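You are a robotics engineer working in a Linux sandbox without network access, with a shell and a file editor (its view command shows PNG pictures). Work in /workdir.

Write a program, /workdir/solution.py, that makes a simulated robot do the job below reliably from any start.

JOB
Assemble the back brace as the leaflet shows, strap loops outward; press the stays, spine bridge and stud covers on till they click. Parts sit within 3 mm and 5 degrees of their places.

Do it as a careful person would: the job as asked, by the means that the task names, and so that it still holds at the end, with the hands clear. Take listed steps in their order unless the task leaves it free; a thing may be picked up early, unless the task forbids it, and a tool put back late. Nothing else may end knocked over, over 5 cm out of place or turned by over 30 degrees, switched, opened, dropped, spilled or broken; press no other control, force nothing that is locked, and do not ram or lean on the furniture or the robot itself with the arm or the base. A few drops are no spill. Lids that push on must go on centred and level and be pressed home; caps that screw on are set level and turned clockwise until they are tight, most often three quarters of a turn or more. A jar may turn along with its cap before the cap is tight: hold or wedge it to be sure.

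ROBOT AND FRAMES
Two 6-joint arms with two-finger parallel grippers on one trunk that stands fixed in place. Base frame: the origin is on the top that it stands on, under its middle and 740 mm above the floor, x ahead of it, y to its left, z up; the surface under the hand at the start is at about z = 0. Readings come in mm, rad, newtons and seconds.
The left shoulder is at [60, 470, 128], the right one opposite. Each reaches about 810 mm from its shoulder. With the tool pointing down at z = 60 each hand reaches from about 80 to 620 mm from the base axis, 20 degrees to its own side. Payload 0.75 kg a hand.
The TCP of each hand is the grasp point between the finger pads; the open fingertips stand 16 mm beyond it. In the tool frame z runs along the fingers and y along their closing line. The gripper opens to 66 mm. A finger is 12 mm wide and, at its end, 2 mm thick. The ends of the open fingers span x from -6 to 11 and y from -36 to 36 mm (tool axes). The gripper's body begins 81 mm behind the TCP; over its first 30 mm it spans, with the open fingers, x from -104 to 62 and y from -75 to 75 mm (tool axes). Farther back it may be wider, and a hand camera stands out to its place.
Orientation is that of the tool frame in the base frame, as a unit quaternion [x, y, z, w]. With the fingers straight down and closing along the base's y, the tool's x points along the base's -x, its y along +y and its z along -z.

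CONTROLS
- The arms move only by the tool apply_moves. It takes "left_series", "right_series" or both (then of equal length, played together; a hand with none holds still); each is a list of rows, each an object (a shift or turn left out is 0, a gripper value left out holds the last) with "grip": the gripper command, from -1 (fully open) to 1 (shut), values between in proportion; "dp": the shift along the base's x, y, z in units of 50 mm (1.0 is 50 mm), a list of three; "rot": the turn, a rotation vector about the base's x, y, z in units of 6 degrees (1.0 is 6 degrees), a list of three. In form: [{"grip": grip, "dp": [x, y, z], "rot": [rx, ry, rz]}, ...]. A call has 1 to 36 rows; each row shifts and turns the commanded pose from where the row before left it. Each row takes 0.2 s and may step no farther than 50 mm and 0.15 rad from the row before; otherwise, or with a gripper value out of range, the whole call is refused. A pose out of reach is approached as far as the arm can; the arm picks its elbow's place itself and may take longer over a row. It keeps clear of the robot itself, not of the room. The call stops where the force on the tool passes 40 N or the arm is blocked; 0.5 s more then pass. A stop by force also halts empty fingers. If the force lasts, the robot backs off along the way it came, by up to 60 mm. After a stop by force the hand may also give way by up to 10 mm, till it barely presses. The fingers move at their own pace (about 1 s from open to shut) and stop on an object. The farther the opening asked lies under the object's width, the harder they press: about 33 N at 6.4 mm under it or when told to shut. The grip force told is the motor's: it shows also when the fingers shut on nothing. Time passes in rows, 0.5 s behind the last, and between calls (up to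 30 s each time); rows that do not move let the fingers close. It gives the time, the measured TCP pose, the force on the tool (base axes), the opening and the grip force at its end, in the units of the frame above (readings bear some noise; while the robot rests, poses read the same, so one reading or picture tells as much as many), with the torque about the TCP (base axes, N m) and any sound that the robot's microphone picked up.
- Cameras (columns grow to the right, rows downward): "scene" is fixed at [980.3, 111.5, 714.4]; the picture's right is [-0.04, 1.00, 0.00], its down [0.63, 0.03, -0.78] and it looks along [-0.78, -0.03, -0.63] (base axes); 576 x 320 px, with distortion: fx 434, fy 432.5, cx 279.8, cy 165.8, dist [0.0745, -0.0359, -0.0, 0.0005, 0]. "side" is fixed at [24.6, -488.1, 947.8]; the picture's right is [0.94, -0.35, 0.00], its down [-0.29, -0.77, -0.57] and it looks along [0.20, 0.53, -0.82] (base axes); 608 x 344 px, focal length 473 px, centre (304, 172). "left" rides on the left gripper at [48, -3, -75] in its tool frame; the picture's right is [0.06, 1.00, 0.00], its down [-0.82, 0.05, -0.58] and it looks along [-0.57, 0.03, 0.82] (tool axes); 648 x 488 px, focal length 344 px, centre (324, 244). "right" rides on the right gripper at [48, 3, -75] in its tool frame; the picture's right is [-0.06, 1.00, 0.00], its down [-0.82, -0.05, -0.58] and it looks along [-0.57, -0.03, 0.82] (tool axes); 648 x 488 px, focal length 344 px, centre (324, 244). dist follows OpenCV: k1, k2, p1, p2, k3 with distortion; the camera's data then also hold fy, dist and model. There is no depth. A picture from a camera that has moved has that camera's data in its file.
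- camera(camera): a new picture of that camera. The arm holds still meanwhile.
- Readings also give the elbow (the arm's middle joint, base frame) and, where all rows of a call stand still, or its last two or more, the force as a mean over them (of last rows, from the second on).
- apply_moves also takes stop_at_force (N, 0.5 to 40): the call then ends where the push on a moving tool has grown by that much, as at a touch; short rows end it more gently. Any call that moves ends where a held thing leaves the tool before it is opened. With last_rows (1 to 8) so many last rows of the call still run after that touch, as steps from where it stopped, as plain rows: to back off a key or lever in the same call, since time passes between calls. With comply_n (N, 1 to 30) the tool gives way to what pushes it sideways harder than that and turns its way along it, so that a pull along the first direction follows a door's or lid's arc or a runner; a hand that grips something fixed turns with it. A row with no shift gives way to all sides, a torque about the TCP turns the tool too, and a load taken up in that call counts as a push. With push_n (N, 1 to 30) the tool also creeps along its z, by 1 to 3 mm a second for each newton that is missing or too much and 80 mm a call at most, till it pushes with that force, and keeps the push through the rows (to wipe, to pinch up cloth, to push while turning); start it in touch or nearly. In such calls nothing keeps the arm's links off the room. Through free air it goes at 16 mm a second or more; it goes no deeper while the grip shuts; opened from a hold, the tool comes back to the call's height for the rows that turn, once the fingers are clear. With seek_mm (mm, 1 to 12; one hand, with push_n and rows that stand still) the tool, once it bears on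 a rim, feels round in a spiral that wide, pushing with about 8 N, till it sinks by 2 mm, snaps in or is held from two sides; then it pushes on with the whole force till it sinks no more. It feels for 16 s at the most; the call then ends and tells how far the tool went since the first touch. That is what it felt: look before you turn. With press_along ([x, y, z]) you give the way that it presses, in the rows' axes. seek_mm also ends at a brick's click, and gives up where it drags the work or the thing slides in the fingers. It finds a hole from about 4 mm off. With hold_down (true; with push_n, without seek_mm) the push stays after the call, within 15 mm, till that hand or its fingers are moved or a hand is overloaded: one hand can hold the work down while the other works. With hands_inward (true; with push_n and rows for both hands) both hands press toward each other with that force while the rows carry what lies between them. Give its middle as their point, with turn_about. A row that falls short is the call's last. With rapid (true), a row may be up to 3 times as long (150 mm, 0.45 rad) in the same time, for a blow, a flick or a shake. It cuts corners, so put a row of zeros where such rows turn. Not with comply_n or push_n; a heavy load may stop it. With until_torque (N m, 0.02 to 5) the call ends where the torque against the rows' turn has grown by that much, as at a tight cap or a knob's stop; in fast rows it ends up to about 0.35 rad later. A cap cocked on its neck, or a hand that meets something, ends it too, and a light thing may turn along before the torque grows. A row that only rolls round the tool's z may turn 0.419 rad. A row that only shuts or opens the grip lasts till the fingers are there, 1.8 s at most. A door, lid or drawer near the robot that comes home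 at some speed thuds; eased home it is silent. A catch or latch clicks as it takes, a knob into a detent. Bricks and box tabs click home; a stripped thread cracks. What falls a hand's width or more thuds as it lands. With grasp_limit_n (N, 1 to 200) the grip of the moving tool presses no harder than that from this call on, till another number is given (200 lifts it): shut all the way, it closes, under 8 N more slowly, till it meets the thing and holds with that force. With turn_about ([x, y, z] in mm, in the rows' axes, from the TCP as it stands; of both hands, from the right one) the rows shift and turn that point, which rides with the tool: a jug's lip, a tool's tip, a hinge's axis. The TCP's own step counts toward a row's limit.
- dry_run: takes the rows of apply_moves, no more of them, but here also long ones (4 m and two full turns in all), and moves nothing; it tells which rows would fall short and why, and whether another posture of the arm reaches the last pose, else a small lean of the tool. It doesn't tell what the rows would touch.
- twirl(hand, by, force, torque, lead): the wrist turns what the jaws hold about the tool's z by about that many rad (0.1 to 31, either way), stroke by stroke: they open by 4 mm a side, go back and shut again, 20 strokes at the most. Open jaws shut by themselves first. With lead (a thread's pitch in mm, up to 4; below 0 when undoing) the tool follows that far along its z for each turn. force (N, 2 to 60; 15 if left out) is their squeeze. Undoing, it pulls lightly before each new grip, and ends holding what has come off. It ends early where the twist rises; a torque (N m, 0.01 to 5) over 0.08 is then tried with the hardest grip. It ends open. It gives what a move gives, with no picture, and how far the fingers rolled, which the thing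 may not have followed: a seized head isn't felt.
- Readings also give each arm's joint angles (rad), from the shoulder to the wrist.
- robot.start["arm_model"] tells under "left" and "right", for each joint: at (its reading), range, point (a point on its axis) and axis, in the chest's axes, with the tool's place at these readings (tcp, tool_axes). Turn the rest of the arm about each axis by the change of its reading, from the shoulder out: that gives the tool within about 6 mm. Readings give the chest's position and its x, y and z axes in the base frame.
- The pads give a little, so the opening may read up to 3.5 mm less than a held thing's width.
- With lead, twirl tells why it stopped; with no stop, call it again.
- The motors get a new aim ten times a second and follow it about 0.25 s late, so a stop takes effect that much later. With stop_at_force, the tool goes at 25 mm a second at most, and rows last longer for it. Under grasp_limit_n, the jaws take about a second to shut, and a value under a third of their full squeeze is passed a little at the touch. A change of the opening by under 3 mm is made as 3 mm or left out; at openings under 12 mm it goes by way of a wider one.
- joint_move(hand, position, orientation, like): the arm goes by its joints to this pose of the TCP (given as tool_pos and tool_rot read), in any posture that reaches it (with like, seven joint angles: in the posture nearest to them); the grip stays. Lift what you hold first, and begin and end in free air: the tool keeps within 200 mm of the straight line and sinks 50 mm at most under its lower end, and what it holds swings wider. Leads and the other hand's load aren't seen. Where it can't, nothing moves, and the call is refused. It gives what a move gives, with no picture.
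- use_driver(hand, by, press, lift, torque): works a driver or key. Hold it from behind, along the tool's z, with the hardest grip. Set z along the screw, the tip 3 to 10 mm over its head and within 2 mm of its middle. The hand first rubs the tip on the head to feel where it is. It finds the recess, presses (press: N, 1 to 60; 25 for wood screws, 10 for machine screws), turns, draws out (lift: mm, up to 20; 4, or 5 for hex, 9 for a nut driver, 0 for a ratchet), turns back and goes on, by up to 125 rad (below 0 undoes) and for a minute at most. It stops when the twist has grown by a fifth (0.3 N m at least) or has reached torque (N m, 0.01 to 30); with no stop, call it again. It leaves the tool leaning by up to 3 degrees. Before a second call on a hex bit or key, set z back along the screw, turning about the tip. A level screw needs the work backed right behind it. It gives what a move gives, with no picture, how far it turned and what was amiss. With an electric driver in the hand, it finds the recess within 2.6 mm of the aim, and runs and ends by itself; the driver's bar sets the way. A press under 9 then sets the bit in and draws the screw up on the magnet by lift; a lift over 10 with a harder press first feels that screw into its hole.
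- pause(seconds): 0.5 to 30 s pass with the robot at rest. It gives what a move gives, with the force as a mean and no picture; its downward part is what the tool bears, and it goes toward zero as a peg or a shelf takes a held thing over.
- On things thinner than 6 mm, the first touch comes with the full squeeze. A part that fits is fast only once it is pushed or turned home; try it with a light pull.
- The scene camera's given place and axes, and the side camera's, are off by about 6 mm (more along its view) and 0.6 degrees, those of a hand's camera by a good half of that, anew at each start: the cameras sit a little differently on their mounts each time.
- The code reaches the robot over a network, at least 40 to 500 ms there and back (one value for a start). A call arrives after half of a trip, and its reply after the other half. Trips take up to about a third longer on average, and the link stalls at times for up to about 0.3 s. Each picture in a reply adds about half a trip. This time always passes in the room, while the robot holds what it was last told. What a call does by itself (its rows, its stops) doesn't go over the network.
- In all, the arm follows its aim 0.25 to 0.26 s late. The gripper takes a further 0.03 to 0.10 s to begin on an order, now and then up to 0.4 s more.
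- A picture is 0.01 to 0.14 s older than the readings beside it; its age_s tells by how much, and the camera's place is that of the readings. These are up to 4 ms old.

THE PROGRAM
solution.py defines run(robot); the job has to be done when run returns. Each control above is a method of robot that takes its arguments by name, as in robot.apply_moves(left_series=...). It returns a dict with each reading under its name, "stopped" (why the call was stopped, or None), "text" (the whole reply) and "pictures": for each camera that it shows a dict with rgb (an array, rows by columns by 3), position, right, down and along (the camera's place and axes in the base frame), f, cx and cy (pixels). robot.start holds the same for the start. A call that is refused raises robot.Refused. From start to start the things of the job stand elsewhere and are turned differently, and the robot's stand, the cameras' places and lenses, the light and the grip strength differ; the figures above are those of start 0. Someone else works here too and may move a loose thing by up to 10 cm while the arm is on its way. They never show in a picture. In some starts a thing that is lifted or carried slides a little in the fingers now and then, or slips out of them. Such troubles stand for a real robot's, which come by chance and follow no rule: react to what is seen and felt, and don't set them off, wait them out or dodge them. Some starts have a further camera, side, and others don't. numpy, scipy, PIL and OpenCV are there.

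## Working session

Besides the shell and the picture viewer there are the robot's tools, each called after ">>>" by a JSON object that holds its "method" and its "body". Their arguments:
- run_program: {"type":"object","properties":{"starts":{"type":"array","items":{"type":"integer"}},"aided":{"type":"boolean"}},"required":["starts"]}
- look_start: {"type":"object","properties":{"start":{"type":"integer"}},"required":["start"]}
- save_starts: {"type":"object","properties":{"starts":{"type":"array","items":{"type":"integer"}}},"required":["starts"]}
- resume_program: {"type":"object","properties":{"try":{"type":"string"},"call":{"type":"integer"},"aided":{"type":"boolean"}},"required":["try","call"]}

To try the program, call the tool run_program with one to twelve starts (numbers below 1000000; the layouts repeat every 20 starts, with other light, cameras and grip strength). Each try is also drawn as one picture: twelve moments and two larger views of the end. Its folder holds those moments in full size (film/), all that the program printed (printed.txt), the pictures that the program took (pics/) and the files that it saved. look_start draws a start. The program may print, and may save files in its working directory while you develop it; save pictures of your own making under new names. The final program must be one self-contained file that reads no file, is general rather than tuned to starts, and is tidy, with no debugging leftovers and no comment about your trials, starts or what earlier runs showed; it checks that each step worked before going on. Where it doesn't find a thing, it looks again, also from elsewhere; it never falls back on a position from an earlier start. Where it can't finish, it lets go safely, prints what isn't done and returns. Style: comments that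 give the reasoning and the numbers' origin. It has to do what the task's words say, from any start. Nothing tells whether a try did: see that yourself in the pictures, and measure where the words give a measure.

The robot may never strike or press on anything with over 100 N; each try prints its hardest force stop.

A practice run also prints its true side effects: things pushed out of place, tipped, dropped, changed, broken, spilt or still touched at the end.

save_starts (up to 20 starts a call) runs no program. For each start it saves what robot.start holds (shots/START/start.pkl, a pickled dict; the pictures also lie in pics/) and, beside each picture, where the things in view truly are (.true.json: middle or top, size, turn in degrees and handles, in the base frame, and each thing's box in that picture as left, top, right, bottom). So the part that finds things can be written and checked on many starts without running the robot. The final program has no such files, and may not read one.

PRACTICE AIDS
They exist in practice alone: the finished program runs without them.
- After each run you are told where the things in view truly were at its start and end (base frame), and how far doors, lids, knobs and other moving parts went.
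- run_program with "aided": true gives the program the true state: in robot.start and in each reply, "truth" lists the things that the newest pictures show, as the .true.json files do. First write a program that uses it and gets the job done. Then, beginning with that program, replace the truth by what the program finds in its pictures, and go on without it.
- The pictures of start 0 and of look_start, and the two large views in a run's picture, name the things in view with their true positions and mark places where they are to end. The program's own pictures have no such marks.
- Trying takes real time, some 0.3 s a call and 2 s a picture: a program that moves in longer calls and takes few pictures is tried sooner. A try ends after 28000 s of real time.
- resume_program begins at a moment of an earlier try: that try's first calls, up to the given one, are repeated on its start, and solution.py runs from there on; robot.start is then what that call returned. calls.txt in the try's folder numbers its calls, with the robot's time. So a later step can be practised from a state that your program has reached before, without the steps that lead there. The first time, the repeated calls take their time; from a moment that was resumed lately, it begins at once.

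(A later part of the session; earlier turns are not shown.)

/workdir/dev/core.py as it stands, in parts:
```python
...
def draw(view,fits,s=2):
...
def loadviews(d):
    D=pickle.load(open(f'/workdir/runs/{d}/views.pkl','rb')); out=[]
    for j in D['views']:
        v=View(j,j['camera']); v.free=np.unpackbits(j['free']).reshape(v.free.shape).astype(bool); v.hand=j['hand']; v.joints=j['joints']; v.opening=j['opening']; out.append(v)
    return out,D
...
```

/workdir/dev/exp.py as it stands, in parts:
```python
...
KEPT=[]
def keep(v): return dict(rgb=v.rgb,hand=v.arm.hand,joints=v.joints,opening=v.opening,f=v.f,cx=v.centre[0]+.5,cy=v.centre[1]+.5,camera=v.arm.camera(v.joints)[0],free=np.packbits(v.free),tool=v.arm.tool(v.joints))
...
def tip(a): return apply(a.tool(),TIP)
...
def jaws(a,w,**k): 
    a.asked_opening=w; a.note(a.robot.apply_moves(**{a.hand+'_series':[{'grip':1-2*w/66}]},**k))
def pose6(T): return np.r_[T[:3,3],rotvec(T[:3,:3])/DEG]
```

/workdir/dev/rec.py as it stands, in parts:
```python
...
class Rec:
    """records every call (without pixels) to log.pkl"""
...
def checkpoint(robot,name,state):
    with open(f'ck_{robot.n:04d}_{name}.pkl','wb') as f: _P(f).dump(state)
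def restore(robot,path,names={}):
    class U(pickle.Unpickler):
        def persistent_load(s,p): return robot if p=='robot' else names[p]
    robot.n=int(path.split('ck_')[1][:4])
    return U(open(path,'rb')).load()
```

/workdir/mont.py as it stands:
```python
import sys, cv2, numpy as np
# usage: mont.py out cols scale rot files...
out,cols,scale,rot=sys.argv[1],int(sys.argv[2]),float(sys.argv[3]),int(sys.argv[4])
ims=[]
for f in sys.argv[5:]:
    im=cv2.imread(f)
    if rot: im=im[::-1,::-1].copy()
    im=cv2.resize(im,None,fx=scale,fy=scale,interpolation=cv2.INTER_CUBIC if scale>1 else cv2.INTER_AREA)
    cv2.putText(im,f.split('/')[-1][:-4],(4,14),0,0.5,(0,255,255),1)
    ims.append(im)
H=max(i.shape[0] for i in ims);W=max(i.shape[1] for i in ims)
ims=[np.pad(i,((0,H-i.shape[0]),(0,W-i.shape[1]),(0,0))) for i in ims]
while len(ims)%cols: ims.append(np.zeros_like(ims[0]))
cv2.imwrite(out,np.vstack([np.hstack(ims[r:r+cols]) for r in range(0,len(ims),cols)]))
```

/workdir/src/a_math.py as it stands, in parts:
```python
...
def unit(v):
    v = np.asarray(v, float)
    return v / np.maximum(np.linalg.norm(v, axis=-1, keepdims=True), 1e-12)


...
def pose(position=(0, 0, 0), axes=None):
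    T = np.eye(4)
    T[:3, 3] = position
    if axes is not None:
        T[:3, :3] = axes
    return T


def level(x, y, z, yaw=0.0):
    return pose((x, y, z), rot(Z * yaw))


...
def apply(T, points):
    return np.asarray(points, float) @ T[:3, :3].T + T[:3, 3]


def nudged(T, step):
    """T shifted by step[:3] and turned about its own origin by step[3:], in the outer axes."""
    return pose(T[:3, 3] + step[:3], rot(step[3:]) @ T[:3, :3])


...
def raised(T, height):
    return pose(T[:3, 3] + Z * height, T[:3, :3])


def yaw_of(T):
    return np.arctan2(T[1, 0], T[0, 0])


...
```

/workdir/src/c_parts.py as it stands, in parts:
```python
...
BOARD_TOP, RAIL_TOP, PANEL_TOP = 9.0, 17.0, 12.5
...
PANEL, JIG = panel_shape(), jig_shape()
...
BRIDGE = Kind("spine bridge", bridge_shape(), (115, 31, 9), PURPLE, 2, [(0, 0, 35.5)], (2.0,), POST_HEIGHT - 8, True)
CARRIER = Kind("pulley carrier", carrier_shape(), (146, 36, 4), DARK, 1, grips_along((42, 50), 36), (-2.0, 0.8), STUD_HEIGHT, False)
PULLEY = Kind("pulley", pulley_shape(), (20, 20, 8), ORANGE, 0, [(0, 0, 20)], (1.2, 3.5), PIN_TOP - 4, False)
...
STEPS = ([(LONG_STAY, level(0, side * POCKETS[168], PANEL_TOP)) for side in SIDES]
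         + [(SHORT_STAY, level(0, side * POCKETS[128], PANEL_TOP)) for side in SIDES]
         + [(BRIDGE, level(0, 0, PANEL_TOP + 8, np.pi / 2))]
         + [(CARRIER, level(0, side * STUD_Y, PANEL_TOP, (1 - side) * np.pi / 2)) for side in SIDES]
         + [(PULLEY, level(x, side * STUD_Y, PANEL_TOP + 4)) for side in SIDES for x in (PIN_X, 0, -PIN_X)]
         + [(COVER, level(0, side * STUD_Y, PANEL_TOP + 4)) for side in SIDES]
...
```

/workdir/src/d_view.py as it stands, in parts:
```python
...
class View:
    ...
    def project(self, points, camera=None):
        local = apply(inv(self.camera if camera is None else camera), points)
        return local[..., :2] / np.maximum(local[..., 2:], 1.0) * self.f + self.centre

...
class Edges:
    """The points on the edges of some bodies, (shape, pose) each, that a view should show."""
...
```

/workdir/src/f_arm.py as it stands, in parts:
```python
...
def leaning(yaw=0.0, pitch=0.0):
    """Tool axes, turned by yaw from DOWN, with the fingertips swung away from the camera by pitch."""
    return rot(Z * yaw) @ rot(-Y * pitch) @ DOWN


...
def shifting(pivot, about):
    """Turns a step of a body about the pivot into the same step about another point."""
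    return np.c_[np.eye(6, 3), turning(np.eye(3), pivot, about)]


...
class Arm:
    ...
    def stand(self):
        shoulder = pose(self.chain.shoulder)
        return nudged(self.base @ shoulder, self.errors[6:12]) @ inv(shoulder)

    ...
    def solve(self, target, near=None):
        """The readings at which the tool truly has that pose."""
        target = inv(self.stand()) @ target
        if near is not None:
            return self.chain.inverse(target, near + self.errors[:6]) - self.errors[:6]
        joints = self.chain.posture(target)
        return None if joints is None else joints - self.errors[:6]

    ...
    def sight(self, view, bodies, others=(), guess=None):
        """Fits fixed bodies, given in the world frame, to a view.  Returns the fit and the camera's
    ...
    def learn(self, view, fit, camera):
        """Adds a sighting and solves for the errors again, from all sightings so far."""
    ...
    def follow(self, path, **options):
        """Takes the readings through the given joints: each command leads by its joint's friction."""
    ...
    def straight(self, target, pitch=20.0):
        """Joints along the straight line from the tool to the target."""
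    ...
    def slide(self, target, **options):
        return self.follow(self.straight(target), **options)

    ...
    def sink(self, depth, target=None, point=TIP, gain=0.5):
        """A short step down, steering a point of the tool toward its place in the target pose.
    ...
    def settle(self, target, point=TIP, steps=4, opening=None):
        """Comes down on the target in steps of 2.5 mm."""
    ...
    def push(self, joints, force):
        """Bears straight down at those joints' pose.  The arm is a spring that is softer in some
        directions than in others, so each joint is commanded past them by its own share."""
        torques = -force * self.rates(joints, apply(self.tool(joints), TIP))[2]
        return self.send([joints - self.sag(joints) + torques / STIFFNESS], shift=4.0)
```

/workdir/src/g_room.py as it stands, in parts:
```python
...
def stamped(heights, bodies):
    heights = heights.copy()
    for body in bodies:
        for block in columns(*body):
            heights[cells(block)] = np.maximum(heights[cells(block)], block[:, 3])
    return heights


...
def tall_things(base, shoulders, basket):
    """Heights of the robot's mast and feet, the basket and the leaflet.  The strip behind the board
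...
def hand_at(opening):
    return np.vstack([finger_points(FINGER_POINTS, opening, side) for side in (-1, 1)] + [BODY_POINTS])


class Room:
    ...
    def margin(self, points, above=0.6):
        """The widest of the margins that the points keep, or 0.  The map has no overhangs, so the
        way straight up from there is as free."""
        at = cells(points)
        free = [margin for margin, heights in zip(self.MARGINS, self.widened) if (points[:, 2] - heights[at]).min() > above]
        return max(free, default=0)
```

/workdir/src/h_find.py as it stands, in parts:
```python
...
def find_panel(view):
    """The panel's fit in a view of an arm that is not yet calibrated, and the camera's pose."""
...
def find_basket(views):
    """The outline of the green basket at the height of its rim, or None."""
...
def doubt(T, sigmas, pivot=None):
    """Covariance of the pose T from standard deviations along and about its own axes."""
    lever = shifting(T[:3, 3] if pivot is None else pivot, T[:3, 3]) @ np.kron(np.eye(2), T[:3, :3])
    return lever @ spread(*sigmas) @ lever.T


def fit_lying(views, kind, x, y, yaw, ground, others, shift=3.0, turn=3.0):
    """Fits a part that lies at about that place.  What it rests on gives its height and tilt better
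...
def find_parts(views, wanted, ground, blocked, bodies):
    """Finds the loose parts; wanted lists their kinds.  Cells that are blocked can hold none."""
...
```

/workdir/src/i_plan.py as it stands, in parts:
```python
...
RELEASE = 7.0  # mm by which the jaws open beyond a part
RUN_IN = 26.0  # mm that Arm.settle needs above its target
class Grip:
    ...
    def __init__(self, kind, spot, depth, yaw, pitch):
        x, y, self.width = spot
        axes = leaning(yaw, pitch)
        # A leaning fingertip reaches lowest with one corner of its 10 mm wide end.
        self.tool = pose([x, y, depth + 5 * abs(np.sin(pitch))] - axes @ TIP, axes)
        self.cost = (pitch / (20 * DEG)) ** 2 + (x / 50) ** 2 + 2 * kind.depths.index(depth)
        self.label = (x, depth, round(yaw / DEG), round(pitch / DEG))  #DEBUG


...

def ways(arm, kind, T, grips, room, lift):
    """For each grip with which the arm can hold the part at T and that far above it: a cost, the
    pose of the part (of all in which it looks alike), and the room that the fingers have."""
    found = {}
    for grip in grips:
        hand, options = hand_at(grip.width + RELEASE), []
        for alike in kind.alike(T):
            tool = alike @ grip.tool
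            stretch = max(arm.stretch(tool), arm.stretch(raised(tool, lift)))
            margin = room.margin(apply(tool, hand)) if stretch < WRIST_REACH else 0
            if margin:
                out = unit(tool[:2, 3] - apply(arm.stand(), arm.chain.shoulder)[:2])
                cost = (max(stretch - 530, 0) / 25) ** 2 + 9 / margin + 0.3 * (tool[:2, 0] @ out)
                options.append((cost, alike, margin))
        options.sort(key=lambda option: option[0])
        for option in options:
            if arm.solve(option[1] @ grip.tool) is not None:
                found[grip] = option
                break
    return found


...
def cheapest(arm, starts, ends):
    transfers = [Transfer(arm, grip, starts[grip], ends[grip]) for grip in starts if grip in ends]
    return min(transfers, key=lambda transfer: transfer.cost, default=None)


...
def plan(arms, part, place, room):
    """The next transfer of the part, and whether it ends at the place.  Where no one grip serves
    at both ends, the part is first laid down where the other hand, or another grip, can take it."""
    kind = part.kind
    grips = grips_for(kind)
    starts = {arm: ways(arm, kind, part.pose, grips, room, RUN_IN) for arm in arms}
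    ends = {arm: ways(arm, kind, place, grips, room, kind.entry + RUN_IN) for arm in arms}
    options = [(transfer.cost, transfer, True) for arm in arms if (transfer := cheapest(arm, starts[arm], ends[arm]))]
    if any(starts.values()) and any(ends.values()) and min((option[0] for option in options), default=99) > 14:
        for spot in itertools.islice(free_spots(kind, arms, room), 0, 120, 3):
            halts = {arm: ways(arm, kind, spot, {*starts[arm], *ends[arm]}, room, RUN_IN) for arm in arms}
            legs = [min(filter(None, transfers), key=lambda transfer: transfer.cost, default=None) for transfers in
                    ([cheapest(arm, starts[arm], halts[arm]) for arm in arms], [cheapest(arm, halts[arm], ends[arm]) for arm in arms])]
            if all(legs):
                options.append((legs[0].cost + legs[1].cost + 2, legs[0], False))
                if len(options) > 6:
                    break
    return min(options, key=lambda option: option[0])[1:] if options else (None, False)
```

```bash
cd /workdir && python - <<'E'
s=open('src/i_plan.py').read()
s=s.replace('''        self.cost = (pitch''','''        self.drop = max(2 - depth, 0)  # it is let go this much early, to keep the tips 2 mm off the ground
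        self.cost = (pitch''')
s=s.replace('''def ways(arm, kind, T, grips, room, lift):''','''def ways(arm, kind, T, grips, room, lift=0.0, putting=False):''')
s=s.replace('''            tool = alike @ grip.tool
            stretch = max(arm.stretch(tool), arm.stretch(raised(tool, lift)))''','''            tool = raised(alike @ grip.tool, putting * grip.drop)
            stretch = max(arm.stretch(tool), arm.stretch(raised(tool, lift + RUN_IN)))''')
s=s.replace("part.pose, grips, room, RUN_IN)","part.pose, grips, room)").replace("room, kind.entry + RUN_IN)","room, kind.entry, True)")
s=s.replace("halts = {arm: ways(arm, kind, spot, {*starts[arm], *ends[arm]}, room, RUN_IN) for arm in arms}","puts = {arm: ways(arm, kind, spot, starts[arm], room, 0, True) for arm in arms}\n            takes = {arm: ways(arm, kind, spot, ends[arm], room) for arm in arms}")
s=s.replace("cheapest(arm, starts[arm], halts[arm])","cheapest(arm, starts[arm], puts[arm])").replace("cheapest(arm, halts[arm], ends[arm])","cheapest(arm, takes[arm], ends[arm])")
open('src/i_plan.py','w').write(s)
s=open('src/c_parts.py').read()
s=s.replace("(-2.0, 0.8)","(-1.5, 0.8)")
open('src/c_parts.py','w').write(s)
E
python dev/tplan.py 0 1 3 5 7 15 18 | sed 's/sta:[^ ]* //g; s/pul:[^ ]* //g'
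cat > src/j_job.py <<'E'

# ----------------------------------------------------------------------------------------------
# The job.
# ----------------------------------------------------------------------------------------------

ORIGIN = np.eye(4)


class Trouble(Exception):
    """A step went wrong in a way that a fresh look and another try may mend."""


class Job:
    def __init__(self, robot):
        self.robot = robot
        self.arms = [Arm(robot, hand) for hand in ("left", "right")]
        self.random = np.random.default_rng(1)
        self.ground = stamped(np.zeros(MAP_CELLS, np.float32), [(JIG, ORIGIN), (PANEL, ORIGIN)])
        self.tall = np.zeros(MAP_CELLS, np.float32)
        self.loose, self.fitted = [], {}  # fitted: the part for each finished step's number
        self.busy = None  # the arm that is not parked

    # What is where.

    def parts(self, but=None):
        return [part for part in self.loose + list(self.fitted.values()) if part is not but]

    def bodies(self, but=None):
        return [(PANEL, ORIGIN)] + [part.body for part in self.parts(but)]

    def room(self, but=None):
        return Room(stamped(np.maximum(self.ground, self.tall), [part.body for part in self.parts(but)]))

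    def look(self, arm, held=()):
        """A picture; whatever it shows of the panel also improves the arm's calibration."""
        view = arm.look()
        fit, camera = arm.sight(view, [(PANEL, ORIGIN)], self.bodies()[1:] + list(held))
        if fit.seen > 50 and fit.support > 0.7:
            arm.learn(view, fit, camera)
        self.debug_view(view, fit, camera)  #DEBUG
        return view

    # Getting about.

    def park(self, arm):
        arm.follow([arm.solve(arm.base @ pose((230, arm.side * 400, 260), leaning(-arm.side * 20 * DEG)))], opening=FULL_OPENING)

    def use(self, arm):
        """Only one hand is over the work at a time."""
        if self.busy not in (None, arm):
            self.rise(self.busy, 150)
            self.park(self.busy)
        self.busy = arm

    def overhead(self, arm, T, height):
        """T with the fingertips at that height, drawn toward the shoulder if the reach demands it."""
        T = raised(T, height - apply(T, TIP)[2])
        inward = unit((apply(arm.stand(), arm.chain.shoulder) - T[:3, 3]) * [1, 1, 0])
        while arm.stretch(T) > WRIST_REACH + 4:
            T = pose(T[:3, 3] + 2 * inward, T[:3, :3])
        return T

    def rise(self, arm, height):
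        if apply(arm.tool(), TIP)[2] < height - 3:
            arm.follow(arm.straight(self.overhead(arm, arm.tool(), height)), rest=0)

    def travel(self, arm, target, room, load=None, opening=None):
        """Takes the hand to 75 mm over the table above the target: on that level if the way is free,
        else on a higher one.  The load is points of a held part, in the tool frame."""
        self.use(arm)
        points = hand_at(max(arm.opening, opening or 0))
        points = points if load is None else np.vstack([points, load])
        goal = arm.solve(target)
        for height in (75, 125, 180):
            start = self.overhead(arm, arm.tool(), max(height, apply(arm.tool(), TIP)[2]))
            ends = arm.solve(start, arm.joints), arm.solve(self.overhead(arm, target, height), goal)
            count = int(np.abs(ends[1] - ends[0]).max() / 0.025) + 2
            if all(room.margin(apply(arm.tool(joints), points), above=12) == room.MARGINS[-1] for joints in np.linspace(*ends, count)):
                break
        self.rise(arm, height)
        arm.follow([ends[1]], opening=opening, rest=2)
        if height > 75:
            arm.slide(self.overhead(arm, target, 75), rest=2)

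    # Calibrating and surveying.

    def telling_view(self, arm, like):
        """Of 60 poses from which the camera sees the panel, the one that tells most about the arm."""
        options = []
        for _ in range(5000):
            yaw, pitch, roll, x, y, distance = self.random.uniform((-170, -20, -25, -50, -20, 160), (60, 35, 25, 30, 80, 260))
            axes = leaning(arm.side * yaw * DEG, pitch * DEG) @ rot(X * roll * DEG)
            # The middle of the strip that the fingers leave free lies 14 degrees off the tool's axis.
            eye = np.array([x, arm.side * y, PANEL_TOP]) - axes @ unit([-0.25, 0, 1]) * distance
            tool = pose(eye - axes @ arm.finger_mount[:3, 3], axes)
            joints = arm.solve(tool) if tool[2, 3] > 95 and tool[0, 3] < 20 else None
            if joints is not None:
                camera, rates = arm.camera(joints)
                pixels = Edges(like, [(PANEL, ORIGIN)], camera=camera).rates(like, camera[:3, 3], camera)
                information = pixels.T @ pixels
                information = np.linalg.solve(np.eye(6) + information @ arm.UNEXPLAINED, information)
                gain = np.linalg.slogdet(np.eye(6) + information @ rates @ arm.covariance @ rates.T)[1]
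                options.append((gain * (len(pixels) > 150), joints))
            if len(options) == 60:
                break
        return max(options, key=lambda option: option[0])[1]

    def calibrate(self, arm):
        """Finds the panel, and learns the arm's errors from six more views of it."""
        self.use(arm)
        for x, y, yaw in ((340, 100, 55), (300, 170, 90), (340, 170, 20), (240, 100, 40), (320, 300, 90)):
            arm.follow([arm.solve(pose((x, arm.side * y, 215), leaning(-arm.side * yaw * DEG, 5 * DEG)))], rest=2)
            view = arm.look()
            found = find_panel(view)
            if found:
                break
        else:
            raise Trouble("the panel is not to be seen")
        panel = view.camera @ inv(found[1])
        arm.base = inv(level(*panel[:2, 3], 0, yaw_of(panel)))
        arm.learn(view, *found)
        for _ in range(6):
            arm.follow([self.telling_view(arm, view)], rest=2)
            view = self.look(arm)

    def sweep(self, arm):
        """Five views that cover the arm's half of the table; each shows a strip 145 mm wide."""
        self.use(arm)
        self.rise(arm, 150)
        views = []
        for y, z, pitch in ((110, 205, 8), (190, 235, 0), (300, 235, 0), (410, 235, 0), (520, 235, 0)):
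            tool = arm.base @ pose((295, arm.side * y, z), leaning(-arm.side * 90 * DEG, pitch * DEG))
            arm.follow([arm.solve(tool)], opening=FULL_OPENING, rest=2)
            views.append(self.look(arm))
            self.debug_mark(survey=True)  #DEBUG
        return views

    def take_stock(self, views):
        shoulders = [arm.chain.shoulder for arm in self.arms]
        self.tall = tall_things(self.arms[0].stand(), shoulders, find_basket(views))
        self.loose = []
        blocked = (self.tall > 60) | (stamped(np.zeros_like(self.tall), self.bodies()[1:]) > 0)
        wanted = [kind for number, (kind, _) in enumerate(STEPS) if number not in self.fitted]
        self.loose = find_parts(views, wanted, stamped(self.ground, self.bodies()[1:]), blocked, self.bodies())

    # Taking a part.

    def check_lying(self, view, part):
        """Brings a loose part's pose up to date from a close view."""
        others = self.bodies(part)
        fit = fit_lying([view], part.kind, *part.pose[:2, 3], yaw_of(part.pose), stamped(self.ground, others[1:]), others, 2.0, 1.5)
        self.debug_fit("lying", part, fit, view)  #DEBUG
        if fit.support < 0.5 or fit.seen < 15:
            raise Trouble(f"the {part.kind.name} is no longer where it was")
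        part.pose = fit.pose

    def pick(self, part, transfer):
        """Returns the part's pose in the tool frame."""
        arm, grip, room = transfer.arm, transfer.grip, self.room(part)
        turn = inv(part.pose) @ transfer.start
        tight = transfer.margin < room.MARGINS[-1]
        opening = grip.width + RELEASE + (0 if tight else 5)
        self.travel(arm, transfer.start @ grip.tool, self.room(), opening=opening if tight else FULL_OPENING)
        self.check_lying(self.look(arm), part)
        target = part.pose @ turn @ grip.tool
        miss = arm.settle(target, opening=opening)
        self.debug_say(arm, "down", miss)  #DEBUG
        arm.jaws(0)
        self.debug_say(arm, "shut")  #DEBUG
        self.check_width(arm, grip, part)
        # Shutting brings the part into the middle between the pads, and square with them.
        held = inv(arm.tool()) @ part.pose @ turn
        off = gap(held, inv(grip.tool))
        return nudged(inv(grip.tool), off * [1, 0, 1, 0, 1, 0])

    def check_width(self, arm, grip, part):
        if abs(arm.opening + 1.2 - grip.width) > 2.5:  # the pads give by 1.2 mm under the full squeeze
            raise Trouble(f"the {part.kind.name} is not between the fingers")

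    # Putting it on.

    def check_held(self, arm, part, held):
        """Looks at the part in the hand, which may have slid there, and at what it is to go on."""
        view = self.look(arm, [(part.kind.shape, arm.tool() @ held)])
        tool = arm.tool(view.joints)
        lever = doubt(tool, (1.0, 0.15, 0.6, 0.4, 1.0, 0.3), apply(tool, TIP))
        move = shifting(tool[:3, 3], (tool @ held)[:3, 3])
        fit = Fit([view], [(part.kind.shape, ORIGIN)], tool @ held, move @ lever @ move.T)
        part.pose = tool @ held  #DEBUG
        self.debug_fit("held", part, fit, view)  #DEBUG
        return inv(tool) @ fit.pose, view

    def put(self, part, transfer, held, final):
        arm, grip, kind = transfer.arm, transfer.grip, part.kind
        entry = kind.entry if final else 0
        room = self.room()
        self.travel(arm, transfer.end @ inv(held), room, apply(held, np.vstack(kind.shape.corners)))
        arm.slide(raised(transfer.end @ inv(held), entry + RUN_IN), rest=2)
        self.check_width(arm, grip, part)
        held, view = self.check_held(arm, part, held)
        target, point = transfer.end @ inv(held), held[:3, 3]
        miss = arm.settle(raised(target, entry + 2), point)
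        self.debug_say(arm, "over", miss)  #DEBUG
        stalled, heights = 0, []
        while -arm.miss(target, point)[2] > grip.drop + 0.6 and stalled < 3:
            before = arm.tool()[2, 3]
            arm.sink(2.0, target, point)
            stalled = stalled + 1 if before - arm.tool()[2, 3] < 0.4 else 0
            heights.append(arm.miss(target, point).round(1).tolist())  #DEBUG
        print("   sink", heights)  #DEBUG
        if final and kind.clicks:
            self.press(arm)
        self.debug_look(arm)  #DEBUG
        arm.follow([arm.joints], rest=0)
        arm.jaws(grip.width + RELEASE)
        self.rise(arm, 75)
        part.pose = transfer.end
        self.loose.append(part)
        arm.jaws(FULL_OPENING)
        view = self.look(arm)
        fit = Fit([view], [(kind.shape, ORIGIN)], part.pose, doubt(part.pose, (1.5, 1.5, 1.5, 1, 1, 1)), self.bodies(part))
        self.debug_fit("left", part, fit, view)  #DEBUG

    def press(self, arm):
        joints, clicks = arm.joints, arm.clicks
        for force in range(8, 37, 4):
            arm.push(joints, force)
            self.debug_say(arm, f"push {force}")  #DEBUG
            if arm.clicks > clicks:
                return True
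        return False

    def fit_part(self, number):
        kind, place = STEPS[number]
        # Parts from the left go to the places on the left, which come first.
        part = max((part for part in self.loose if part.kind is kind), key=lambda part: part.pose[1, 3])
        final = False
        while not final:
            transfer, final = plan(self.arms, part, place, self.room(part))
            print(number, kind.name, transfer.arm.hand, transfer.grip.label, round(transfer.cost, 1), final)  #DEBUG
            held = self.pick(part, transfer)
            self.loose.remove(part)
            self.put(part, transfer, held, final)
        self.loose.remove(part)
        self.fitted[number] = part

    def begin(self):
        for arm in self.arms:
            self.park(arm)
        views = []
        for arm in self.arms:
            self.calibrate(arm)
            views += self.sweep(arm)
        self.take_stock(views)
E
cat > dev/harness.py <<'E'
from exp import *
import exp,os
def dv(self,view,fit,camera):
    KEPT.append(keep(view)); KEPT[-1]['call']=self.robot.n; KEPT[-1]['panel']=(fit.count,fit.support,gap(camera,view.camera)); KEPT[-1]['bodies']=[(p.kind.name,p.pose) for p in self.parts()]
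    if fit.count>50 and (fit.support<0.8 or np.abs(gap(camera,view.camera)[:3]).max()>0.5) and len(view.arm.sightings)>8: print('   panel',fit.count,round(fit.support,2),gap(camera,view.camera)[:3])
def dfit(self,what,part,fit,view):
    d=inv(part.pose)@fit.pose
    print('  ',what,f'#{len(KEPT)-1}',fit.count,round(fit.support,2),round(fit.weakest,2),pose6(d),'z %.1f'%fit.pose[2,3])
    KEPT[-1].setdefault('fits',[]).append((what,part.kind.name,fit.pose,part.pose))
    cv2.imwrite(f'fit_{len(KEPT)-1:03d}_{what}.jpg',draw(view,[fit],1.5))
Job.debug_view=dv; Job.debug_fit=dfit
Job.debug_mark=lambda self,**k: KEPT[-1].update(k)
def dsay(self,a,t,miss=None): print('  ',t,'z %.1f'%tip(a)[2],'F',a.force.round(0),'w',a.opening,'' if miss is None else miss,a.reply['stopped'] or '',a.reply.get('heard') or '')
Job.debug_say=dsay
def dlook(self,a): v=a.look(); KEPT.append(keep(v)); KEPT[-1]['call']=self.robot.n
Job.debug_look=dlook
import core
NAMES={k:v for k,v in vars(core).items() if isinstance(v,(Kind,Shape))}
Rec.shapes={id(v):(v,k) for k,v in NAMES.items()}
def save(job):
    for j in KEPT:
        if not isinstance(j['rgb'],str): pass
    pickle.dump(dict(views=KEPT,stands=[a.stand() for a in job.arms]),open('views.pkl','wb'))
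def ck(job,name):
    checkpoint(job.robot,name,job)
def load_ck(robot,run,name):
    import glob
    return restore(robot,glob.glob(f'/workdir/runs/{run}/ck_*_{name}.pkl')[0],NAMES)
E
cat > solution.py <<'E'
import sys; sys.path.insert(0,'/workdir/dev')
from harness import *
def run(robot):
    job=Job(Rec(robot))
    try:
        job.begin()
        for n in range(len(STEPS)):
            ck(job,f's{n}'); job.fit_part(n)
    finally: save(job)
E
sed -i '/print(kind.name, point\[:2\]/d' src/h_find.py
```

```text
0 55.0 6 bri:l(0,2,10)3 car:l(-42,0.8,0)6 car:r(42,-1.5,0)4 cov:r(0,5,0)3>-246,-48>l(0,5,0)3 cov:r(-53,5,0)4 cov:l(0,3,0)3 cov:l(0,3,0)3
1 -45.0 4 bri:r(0,2,10)3 car:l(-42,0.8,0)6 car:r(-42,-1.5,0)4 cov:r(-53,5,26)8 cov:r(53,8.5,10)8 cov:l(0,3,18)4 cov:l(0,3,0)3
3 105.0 5 bri:l(0,2,0)3 car:l(-42,0.8,0)6 car:l(42,-1.5,18)5 cov:r(-25,5,0)3>-258,-96>l(0,5,0)3 cov:NONE[ -15. -373.] cov:l(0,3,0)3 cov:l(0,3,-10)3
5 105.0 6 bri:l(0,2,0)3 car:l(-42,0.8,0)6 car:r(42,-1.5,18)6 cov:r(-25,5,0)3>-258,-96>l(0,5,0)3 cov:r(-25,5,26)6 cov:l(0,3,0)3 cov:l(0,3,0)3
7 5.0 7 bri:l(0,2,18)4 car:l(-42,0.8,0)6 car:r(-42,-1.5,10)4 cov:r(0,5,0)3>-246,-12>l(0,5,0)3 cov:r(-53,5,10)5 cov:l(0,3,10)3 cov:l(0,3,0)3
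15 -45.0 6 bri:r(0,2,10)3 car:l(-42,0.8,0)6 car:r(-42,-1.5,0)4 cov:r(-53,5,26)8 cov:r(0,5,0)3 cov:l(0,3,18)4 cov:l(0,3,0)3
18 5.0 6 bri:l(0,2,18)4 car:l(-42,0.8,0)6 car:r(-42,-1.5,10)5 cov:r(0,5,0)3>-246,-12>l(0,5,0)3 cov:r(0,5,0)3 cov:l(0,3,10)3 cov:l(0,3,0)3
```

>>> {"method": "run_program", "body": {"starts": [0], "aided": true}}

```text
start 0: the program crashed; ended at 529 s after 333 calls; force stops 0; side effects: none; picture: runs/018_start0/film.png
truly, at the start (base frame, mm): pulley carrier middle [405.0, -128.0, 24.0], turned -90.0 degrees; lace pulley middle [171.0, 56.0, 4.0], turned 90.0 degrees; lace pulley middle [262.0, -242.0, 13.0], turned -96.0 degrees; lace pulley middle [116.0, -140.0, 4.0], turned -172.0 degrees; pulley cover middle [405.0, -215.0, 24.0], turned -90.0 degrees; pulley carrier middle [405.0, 222.0, 24.0], turned -90.0 degrees; lace pulley middle [190.0, -180.0, 13.0], turned 22.0 degrees; lace pulley middle [207.0, -47.0, 13.0], turned 158.0 degrees; lace pulley middle [123.0, -76.0, 4.0], turned -83.0 degrees; pulley cover middle [287.0, -298.0, 20.0], turned -103.0 degrees; short stay middle [405.0, 376.0, 21.0], turned -90.0 degrees; long stay middle [405.0, 420.0, 21.0], turned -90.0 degrees; long stay middle [405.0, 332.0, 21.0], turned -90.0 degrees; short stay middle [405.0, 288.0, 21.0], turned -90.0 degrees; stud cover middle [153.0, 215.0, 6.0], turned 79.0 degrees; stud cover middle [291.0, 339.0, 15.0], turned -84.0 degrees
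truly, at the end (base frame, mm): pulley carrier middle [379.0, -43.0, 20.0], turned -90.0 degrees; lace pulley middle [171.0, 56.0, 4.0], turned 90.0 degrees; lace pulley middle [262.0, -242.0, 13.0], turned -96.0 degrees; lace pulley middle [116.0, -140.0, 4.0], turned -172.0 degrees; pulley cover middle [405.0, -215.0, 24.0], turned -90.0 degrees; pulley carrier middle [380.0, 152.0, 20.0], turned 90.0 degrees; lace pulley middle [190.0, -180.0, 13.0], turned 22.0 degrees; lace pulley middle [207.0, -47.0, 13.0], turned 158.0 degrees; lace pulley middle [123.0, -76.0, 4.0], turned -83.0 degrees; pulley cover middle [286.0, -298.0, 20.0], turned -103.0 degrees; short stay middle [380.0, 102.0, 18.0], turned -90.0 degrees; long stay middle [379.0, 70.0, 17.0], turned -90.0 degrees; long stay middle [379.0, 38.0, 17.0], turned -90.0 degrees; short stay middle [379.0, 6.0, 18.0], turned -90.0 degrees; stud cover middle [153.0, 215.0, 6.0], turned 79.0 degrees; stud cover middle [291.0, 339.0, 15.0], turned -84.0 degrees
32.4 F [-1. -5. 29.] w 35.1   
   left #41 153 1.0 1.0 [-1.01 -0.45  2.92 -0.09  0.45 -0.41] z 23.4
5 pulley carrier left (-50, 0.8, 0, 10) 6.9 True
   panel 124 0.99 [ 0.53 -0.17  0.04]
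   lying #42 388 0.88 0.77 [-0.01  0.02  1.41  0.06 -0.38 -0.19] z 17.4
   down z 19.8 F [ 1. -0.  3.] w 48.0 [-1.34  0.27 -0.57]  
   shut z 18.8 F [ 2. -0.  5.] w 34.8   
   panel 72 0.96 [ 0.56 -0.26  0.16]
   held #43 327 0.73 0.47 [-0.02  0.46  0.09  0.05  0.11  0.23] z 60.6
   over z 40.2 F [-1. -0.  1.] w 34.8 [-0.53 -0.35  0.15]  
   sink [[0.6, -0.9, -23.9], [0.7, -0.4, -21.6], [0.7, -1.0, -20.4], [0.5, -1.0, -18.3], [0.1, -0.3, -16.2], [0.3, -0.3, -14.0], [0.4, -0.3, -12.1], [-0.2, 0.2, -10.2], [-0.2, 0.4, -7.8], [-0.2, 0.0, -6.6], [-0.1, 0.3, -4.7], [-0.2, 0.2, -3.2], [-0.3, 0.3, -1.4]]
   left #45 347 0.91 0.69 [-0.15 -0.43  1.52 -0.61  0.42 -0.03] z 14.0
6 pulley carrier right (42, -1.5, 180, 10) 4.2 True
   lying #46 391 0.9 0.82 [ 0.07  0.05  0.63 -0.55 -0.51 -0.05] z 17.4
   down z 17.4 F [0. 1. 2.] w 48.0 [ 1.36 -1.23 -0.38]  
   shut z 17.2 F [-0.  1.  5.] w 34.8   
   held #47 313 0.76 0.49 [-0.02  0.28 -0.34  0.01  0.31 -0.61] z 64.0
   over z 40.2 F [-0. -1.  1.] w 34.8 [ 1.89 -0.58 -0.63]  
   sink [[1.3, -1.0, -24.9], [1.1, -0.7, -23.4], [0.9, -0.7, -21.6], [0.9, -0.8, -19.4], [1.0, -0.7, -17.1], [1.0, -0.7, -15.1], [0.8, -0.6, -13.9], [0.9, -0.4, -9.9], [0.4, -0.8, -9.6], [0.2, -0.8, -8.0], [0.2, -0.5, -5.8], [0.9, -0.0, -3.4]]
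   left #49 366 0.93 0.8 [ 1.32  0.04  1.17 -0.72 -0.41  0.12] z 13.7
7 pulley left (0, 1.2, 0, 0) 3.2 True
   lying #50 48 0.79 0.31 [ -0.88  -1.18  10.65  -5.32 -16.22  -1.66] z 10.6
   down z 11.9 F [-1.  4.  1.] w 31.8 [-1.08 -0.91 -0.09]  
   shut z 12.1 F [0. 1. 1.] w 0.0   
Traceback (most recent call last):
  File "solution.py", line 8, in run
    ck(job,f's{n}'); job.fit_part(n)
                     ~~~~~~~~~~~~^^^
  File "/workdir/src/j_job.py", line 241, in fit_part
    held = self.pick(part, transfer)
  File "/workdir/src/j_job.py", line 170, in pick
    self.check_width(arm, grip, part)
    ~~~~~~~~~~~~~~~~^^^^^^^^^^^^^^^^^
  File "/workdir/src/j_job.py", line 178, in check_width
    raise Trouble(f"the {part.kind.name} is not between the fingers")
core.Trouble: the pulley is not between the fingers
```

```bash
cd /workdir; head -c 5200 runs/018_start0/printed.txt | grep -v "push [0-9] \|push 1[0-9] .*  $"; python mont.py /tmp/m.png 3 0.55 0 runs/018_start0/fit_0{38,39,41,43,45,50}*.jpg
```

```text
0 long stay left (-22, 2.0, 0, 0) 3.3 True
   lying #22 184 1.0 1.0 [-1.16 -0.34 -0.26  0.45 -0.87  0.  ] z 15.8
   down z 18.1 F [ 0. -0.  1.] w 25.9 [-0.62 -0.81 -0.25]  
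   shut z 18.0 F [ 1. -0.  4.] w 12.8   
   held #23 162 0.85 0.76 [ 0.8  -0.02  0.09 -0.05 -0.11 -0.27] z 41.3
   over z 18.9 F [0. 1. 1.] w 12.8 [-1.23 -0.99  1.62]  
   sink [[-0.6, -0.2, -3.5], [-1.0, -0.1, -2.0], [-1.0, 0.7, -1.2], [-1.0, 0.8, -1.0], [-1.0, 0.8, -1.0], [-1.2, 0.9, -0.9]]
   push 20 z 15.1 F [ 1. -1. 20.] w 12.8   
   push 24 z 15.1 F [-0.  1. 20.] w 12.8   
   push 28 z 14.0 F [-3.  1. 27.] w 12.8   snap
   left #25 182 1.0 1.0 [ 2.37 -0.39 -1.83 -0.07  0.18  0.16] z 10.7
1 long stay left (-22, 2.0, 0, 10) 3.6 True
   lying #26 163 1.0 1.0 [-1.16 -0.31  0.43 -0.07 -0.46  0.03] z 15.7
   down z 18.4 F [-2.  0.  2.] w 25.6 [ 2.1  -0.53  0.17]  
   shut z 17.9 F [-2.  1.  3.] w 12.8   
   panel 165 0.99 [-0.23  0.57 -0.02]
   held #27 149 0.83 0.66 [ 0.87  0.1  -0.03 -0.14 -0.04 -0.2 ] z 42.9
   over z 21.0 F [-3.  6. -0.] w 12.8 [ 0.53  0.64 -0.09]  
   sink [[0.1, 1.1, -5.7], [-0.4, 2.4, -5.3], [-0.5, 2.2, -4.6], [-0.6, 2.3, -4.7], [-0.7, 2.4, -4.6], [-0.8, 2.4, -4.7]]
   push 20 z 14.8 F [ 5. -2. 14.] w 12.9   
   push 24 z 14.7 F [ 4.  0. 17.] w 12.9   
   push 28 z 14.6 F [ 5.  0. 19.] w 12.9   
   push 32 z 14.4 F [ 8. -4. 23.] w 12.9   snap
   panel 336 1.0 [ 0.71 -0.03  0.14]
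   left #29 175 1.0 1.0 [ 1.79  0.24 -2.2  -0.05 -0.01  0.53] z 10.3
2 short stay left (0, 2.0, 0, 0) 3.1 True
   lying #30 143 0.99 0.97 [-2.02 -0.26 -0.91  0.01  0.13  1.04] z 16.0
   down z 17.3 F [-0.  0.  2.] w 25.6 [ 0.18 -0.33  0.68]  
   shut z 16.0 F [2. 0. 5.] w 12.8   
   panel 154 1.0 [ 0.58 -0.03  0.11]
   held #31 121 0.75 0.43 [ 0.19  0.14 -0.02 -0.1  -0.43 -0.03] z 41.3
   over z 18.8 F [ 0. -0.  2.] w 12.8 [-0.39  0.01 -0.25]  
   sink [[0.3, 0.6, -4.1], [0.2, 0.7, -3.9], [0.0, 0.4, -1.3], [-0.2, 0.4, -1.2], [-0.2, 0.5, -1.0], [-0.3, 0.7, -1.0]]
   push 20 z 13.0 F [-3.  3. 18.] w 12.9   
   push 24 z 12.9 F [-0.  1. 22.] w 12.9   
   push 28 z 12.9 F [-1. -0. 25.] w 12.9   
   push 32 z 12.9 F [-1. -1. 28.] w 12.9   
   push 36 z 12.8 F [ 1. -3. 37.] w 12.8   snap
   left #33 145 1.0 1.0 [ 1.6  -0.84 -0.11 -0.01  0.35  0.1 ] z 12.4
3 short stay left (-15, 2.0, 0, 18) 4.2 True
   lying #34 132 1.0 1.0 [-1.4  -0.1  -0.87  0.04  0.11  0.39] z 15.7
   down z 19.9 F [0. 1. 2.] w 25.9 [-0.54 -0.45 -0.58]  
   shut z 19.7 F [0. 0. 4.] w 12.8   
   held #35 120 0.87 0.71 [ 0.96  0.2   0.32 -0.09  0.04 -0.06] z 41.3
   over z 22.0 F [-2.  3.  0.] w 12.8 [-0.34 -1.55  0.03]  
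   sink [[-0.6, -1.6, -5.0], [-0.9, -0.7, -4.5], [-1.3, 1.0, -3.1], [-1.9, 1.0, -1.1], [-2.1, 1.1, -1.1], [-2.2, 0.9, -1.3], [-2.2, 1.0, -1.3]]
   push 20 z 16.6 F [ 5.  1. 19.] w 13.0   
   push 24 z 16.3 F [ 7.  0. 22.] w 13.0   
   push 28 z 15.9 F [10. -6. 28.] w 13.2   
   push 32 z 15.5 F [ 9.  1. 28.] w 13.3   
   push 36 z 14.8 F [12. -6. 35.] w 13.5   
   panel 275 0.96 [ 0.64  0.28 -0.06]
   left #37 140 1.0 1.0 [ 1.31 -0.33 -0.74 -0.05  0.07  0.43] z 11.8
4 spine bridge left (0, 2.0, 0, 10) 3.3 True
   lying #38 152 1.0 1.0 [ 0.89 -0.46  1.35 -0.15 -0.46 -0.04] z 17.6
   down z 21.0 F [0. 0. 2.] w 48.0 [-0.38  0.11 -0.61]  
   shut z 19.7 F [ 0. -0.  6.] w 35.1   
   held #39 140 0.94 0.71 [ 0.73  0.27 -0.43  0.04 -0.15  0.29] z 54.3
   over z 34.1 F [-1.  0.  1.] w 35.1 [-1.45  1.46 -1.11]  
   sink [[-1.5, 1.5, -9.7], [-1.5, 1.5, -9.7], [-1.6, 1.6, -9.7], [-1.6, 1.5, -9.8]]
   push 20 z 32.9 F [-2. -2. 16.] w 35.1   
   push 24 z 32.8 F [ 3. -7. 23.] w 35.1   
   push 28 z 32.7 F [ 0. -4. 24.] w 35.1   
   push 32 z 32.5 F [-2. -2. 25.] w 35.1   
   push 36 z 32.4 F [-1. -5. 29.] w 35.1   
   left #41 153 1.0 1.0 [-1.01 -0.45  2.92 -0.09  0.45 -0.41] z 23.4
5 pulley carrier left (-50, 0.8, 0, 10) 6.9 True
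   panel 124 0.99 [ 0.53 -0.17  0.04]
   lying #42 388 0.88 0.77 [-0.01  0.02  1.41  0.06 -0.38 -0.19] z 17.4
   down z 19.8 F [ 1. -0.  3.] w 48.0 [-1.34  0.27 -0.57]  
   shut z 18.8 F [ 2. -0.  5.] w 34.8   
   panel 72 0.96 [ 0.56 -0.26  0.16]
   held #43 327 0.73 0.47 [-0.02  0.46  0.09  0.05  0.11  0.23] z 60.6
   over z 40.2 F [-1. -0.  1.] w 34.8 [-0.53 -0.35  0.15]  
   sink [[0.6, -0.9, -23.9], [0.7, -0.4, -21.6], [0.7, -1.0, -20.4], [0.5, -1.0, -18.3], [0.1, -0.3, -16.2], [0.3, -0.3, -14.0], [0.4, -0.3, -12.1], [-0.2, 0.2, -10.2], [-0.2, 0.4, -7.8], [-0.2, 0.0, -6.6], [-0.1, 0.3, -4.7], [-0.2, 0.2, -3.2], [-0.3, 0.3, -1.4]]
   left #45 347 0.91 0.69 [-0.15 -0.43  1.52 -0.61  0.42 -0.03] z 
```

View /tmp/m.png

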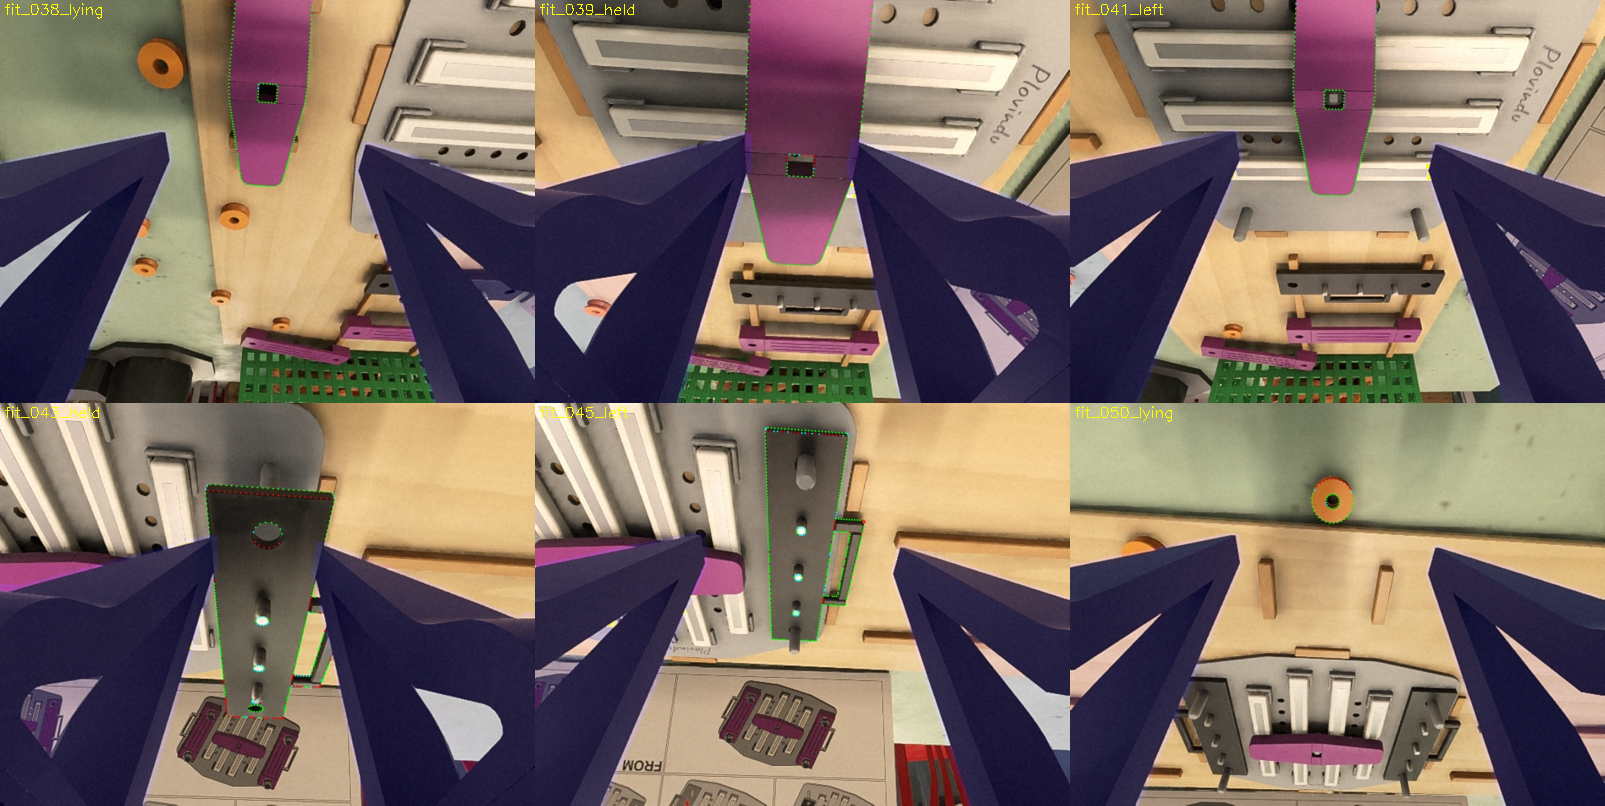

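```bash
cd /workdir && ls runs/018_start0/ck* | head -3; cat > solution.py <<'E'
import sys; sys.path.insert(0,'/workdir/dev')
from harness import *
def run(robot):
    job=load_ck(Rec(robot),'018_start0','s0'); L,R=job.arms; room=job.room()
    def near(k,y): return min((p for p in job.loose if p.kind is k),key=lambda p:np.linalg.norm(p.pose[:2,3]-y))
    def at(p,q): return apply(p.pose,q)
    T=[('post',L,[0,0,20]),('pocket',L,[-70,32,14]),('stud',L,[-60,90,25]),('short',L,at(near(SHORT_STAY,(25,233)),[-50,0,4])),('short',L,at(near(SHORT_STAY,(25,233)),[50,20,4])),
       ('bridge',L,at(near(BRIDGE,0),[0,0,4])),('carrier',L,at(near(CARRIER,(25,175)),[20,0,4])),('cap',L,at(near(CAP,(-120,250)),[0,0,6])),
       ('pulley',R,at(near(PULLEY,(-120,-300)),[0,0,4])),('cover',R,at(near(COVER,(25,-270)),[-20,0,7]))]
    for name,a,P in T:
        job.use(a); P=np.array(P,float)
        for yaw,pitch in ((0,-12),(0,30),(-60,40),(-90,15),(-150,20),(60,25),(180,5)):
            Rm=leaning(a.side*yaw*DEG,pitch*DEG)
            for d in range(115,220,5):
                eye=P-Rm@unit([-0.3,0,1])*d; Tl=pose(eye-Rm@a.finger_mount[:3,3],Rm)
                if room.margin(apply(Tl,hand_at(66)),above=10)==5 and a.solve(Tl) is not None: break
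            else: continue
            job.travel(a,Tl,room,opening=66); a.slide(Tl,rest=3)
            job.look(a); job.debug_mark(target=name,point=P)
    save(job)
E
```

```text
runs/018_start0/ck_0055_s0.pkl
runs/018_start0/ck_0093_s1.pkl
runs/018_start0/ck_0130_s2.pkl
```

>>> {"method": "resume_program", "body": {"try": "018_start0", "call": 55, "aided": true}}

```text
start 0: the program ran to its end; ended at 676 s after 263 calls; force stops 0; side effects: none; picture: runs/019_start0/film.png
truly, at the start (base frame, mm): pulley carrier middle [405.0, -128.0, 24.0], turned -90.0 degrees; lace pulley middle [171.0, 56.0, 4.0], turned 90.0 degrees; lace pulley middle [262.0, -242.0, 13.0], turned -96.0 degrees; lace pulley middle [116.0, -140.0, 4.0], turned -172.0 degrees; pulley cover middle [405.0, -215.0, 24.0], turned -90.0 degrees; pulley carrier middle [405.0, 222.0, 24.0], turned -90.0 degrees; lace pulley middle [190.0, -180.0, 13.0], turned 22.0 degrees; lace pulley middle [207.0, -47.0, 13.0], turned 158.0 degrees; lace pulley middle [123.0, -76.0, 4.0], turned -83.0 degrees; pulley cover middle [287.0, -298.0, 20.0], turned -103.0 degrees; short stay middle [405.0, 376.0, 21.0], turned -90.0 degrees; long stay middle [405.0, 420.0, 21.0], turned -90.0 degrees; long stay middle [405.0, 332.0, 21.0], turned -90.0 degrees; short stay middle [405.0, 288.0, 21.0], turned -90.0 degrees; stud cover middle [153.0, 215.0, 6.0], turned 79.0 degrees; stud cover middle [291.0, 339.0, 15.0], turned -84.0 degrees
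truly, at the end (base frame, mm): pulley carrier middle [405.0, -128.0, 24.0], turned -90.0 degrees; lace pulley middle [171.0, 56.0, 4.0], turned 90.0 degrees; lace pulley middle [262.0, -242.0, 13.0], turned -96.0 degrees; lace pulley middle [116.0, -140.0, 4.0], turned -172.0 degrees; pulley cover middle [405.0, -215.0, 24.0], turned -90.0 degrees; pulley carrier middle [405.0, 222.0, 24.0], turned -90.0 degrees; lace pulley middle [190.0, -180.0, 13.0], turned 22.0 degrees; lace pulley middle [207.0, -47.0, 13.0], turned 158.0 degrees; lace pulley middle [123.0, -76.0, 4.0], turned -83.0 degrees; pulley cover middle [287.0, -298.0, 20.0], turned -103.0 degrees; short stay middle [405.0, 376.0, 21.0], turned -90.0 degrees; long stay middle [405.0, 420.0, 21.0], turned -90.0 degrees; long stay middle [405.0, 332.0, 21.0], turned -90.0 degrees; short stay middle [405.0, 288.0, 21.0], turned -90.0 degrees; stud cover middle [153.0, 215.0, 6.0], turned 79.0 degrees; stud cover middle [291.0, 339.0, 15.0], turned -84.0 degrees
```

```bash
cd /workdir && cat > dev/close.py <<'E'
import sys; sys.path.insert(0,'/workdir/dev')
from exp import *
def crop(v,P,half,size,gamma=1):
    """virtual camera turned toward P, upright"""
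    e=v.camera[:3,3]; z=unit(P-e); x=unit(np.cross(z,Z)); y=np.cross(z,x); u=np.linspace(-half,half,size)
    Q=P+u[None,:,None]*x+u[:,None,None]*y
    im=cv2.remap(v.rgb[:,:,::-1].copy(),v.project(Q).astype(np.float32),None,cv2.INTER_CUBIC)
    im=(255*(im/255)**gamma).astype(np.uint8)
    def proj(W):
        d=np.asarray(W,float)-e; t=np.linalg.norm(P-e)/(d@z); return (np.stack([d@x*t,d@y*t],-1)+half)/(2*half)*(size-1)
    return im,proj
def line(im,proj,W,closed=True,c=(0,0,255)):
    cv2.polylines(im,[np.rint(proj(W)*16).astype(np.int32)],closed,c,1,cv2.LINE_AA,4)
def sheet(ims,cols,path='/tmp/m.png'):
    ims=ims+[np.zeros_like(ims[0])]*(-len(ims)%cols); cv2.imwrite(path,np.vstack([np.hstack(ims[i:i+cols]) for i in range(0,len(ims),cols)]))
E
python - <<'E'
import sys; sys.path.insert(0,'/workdir/dev')
from close import *
vs,D=loadviews('019_start0'); J=D['views']
import collections; print(collections.Counter(j['target'] for j in J))
ims=[]
for name,half,g,dP in(('post',14,1,0),('pocket',16,1,[10,16,0]),('stud',18,1,0),('cap',14,.5,0),('pulley',14,1,0)):
    c=[(v,j) for v,j in zip(vs,J) if j['target']==name]; c.sort(key=lambda e:unit(e[0].camera[:3,3]-e[1]['point'])[2])
    for v,j in [c[0],c[1],c[len(c)//2],c[-1]]: ims.append(crop(v,j['point']+dP,half,300,g)[0])
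sheet(ims,4)
E
```

```text
Counter({'short': 14, 'stud': 7, 'bridge': 7, 'carrier': 7, 'cover': 7, 'pocket': 6, 'cap': 6, 'pulley': 6, 'post': 5})
```

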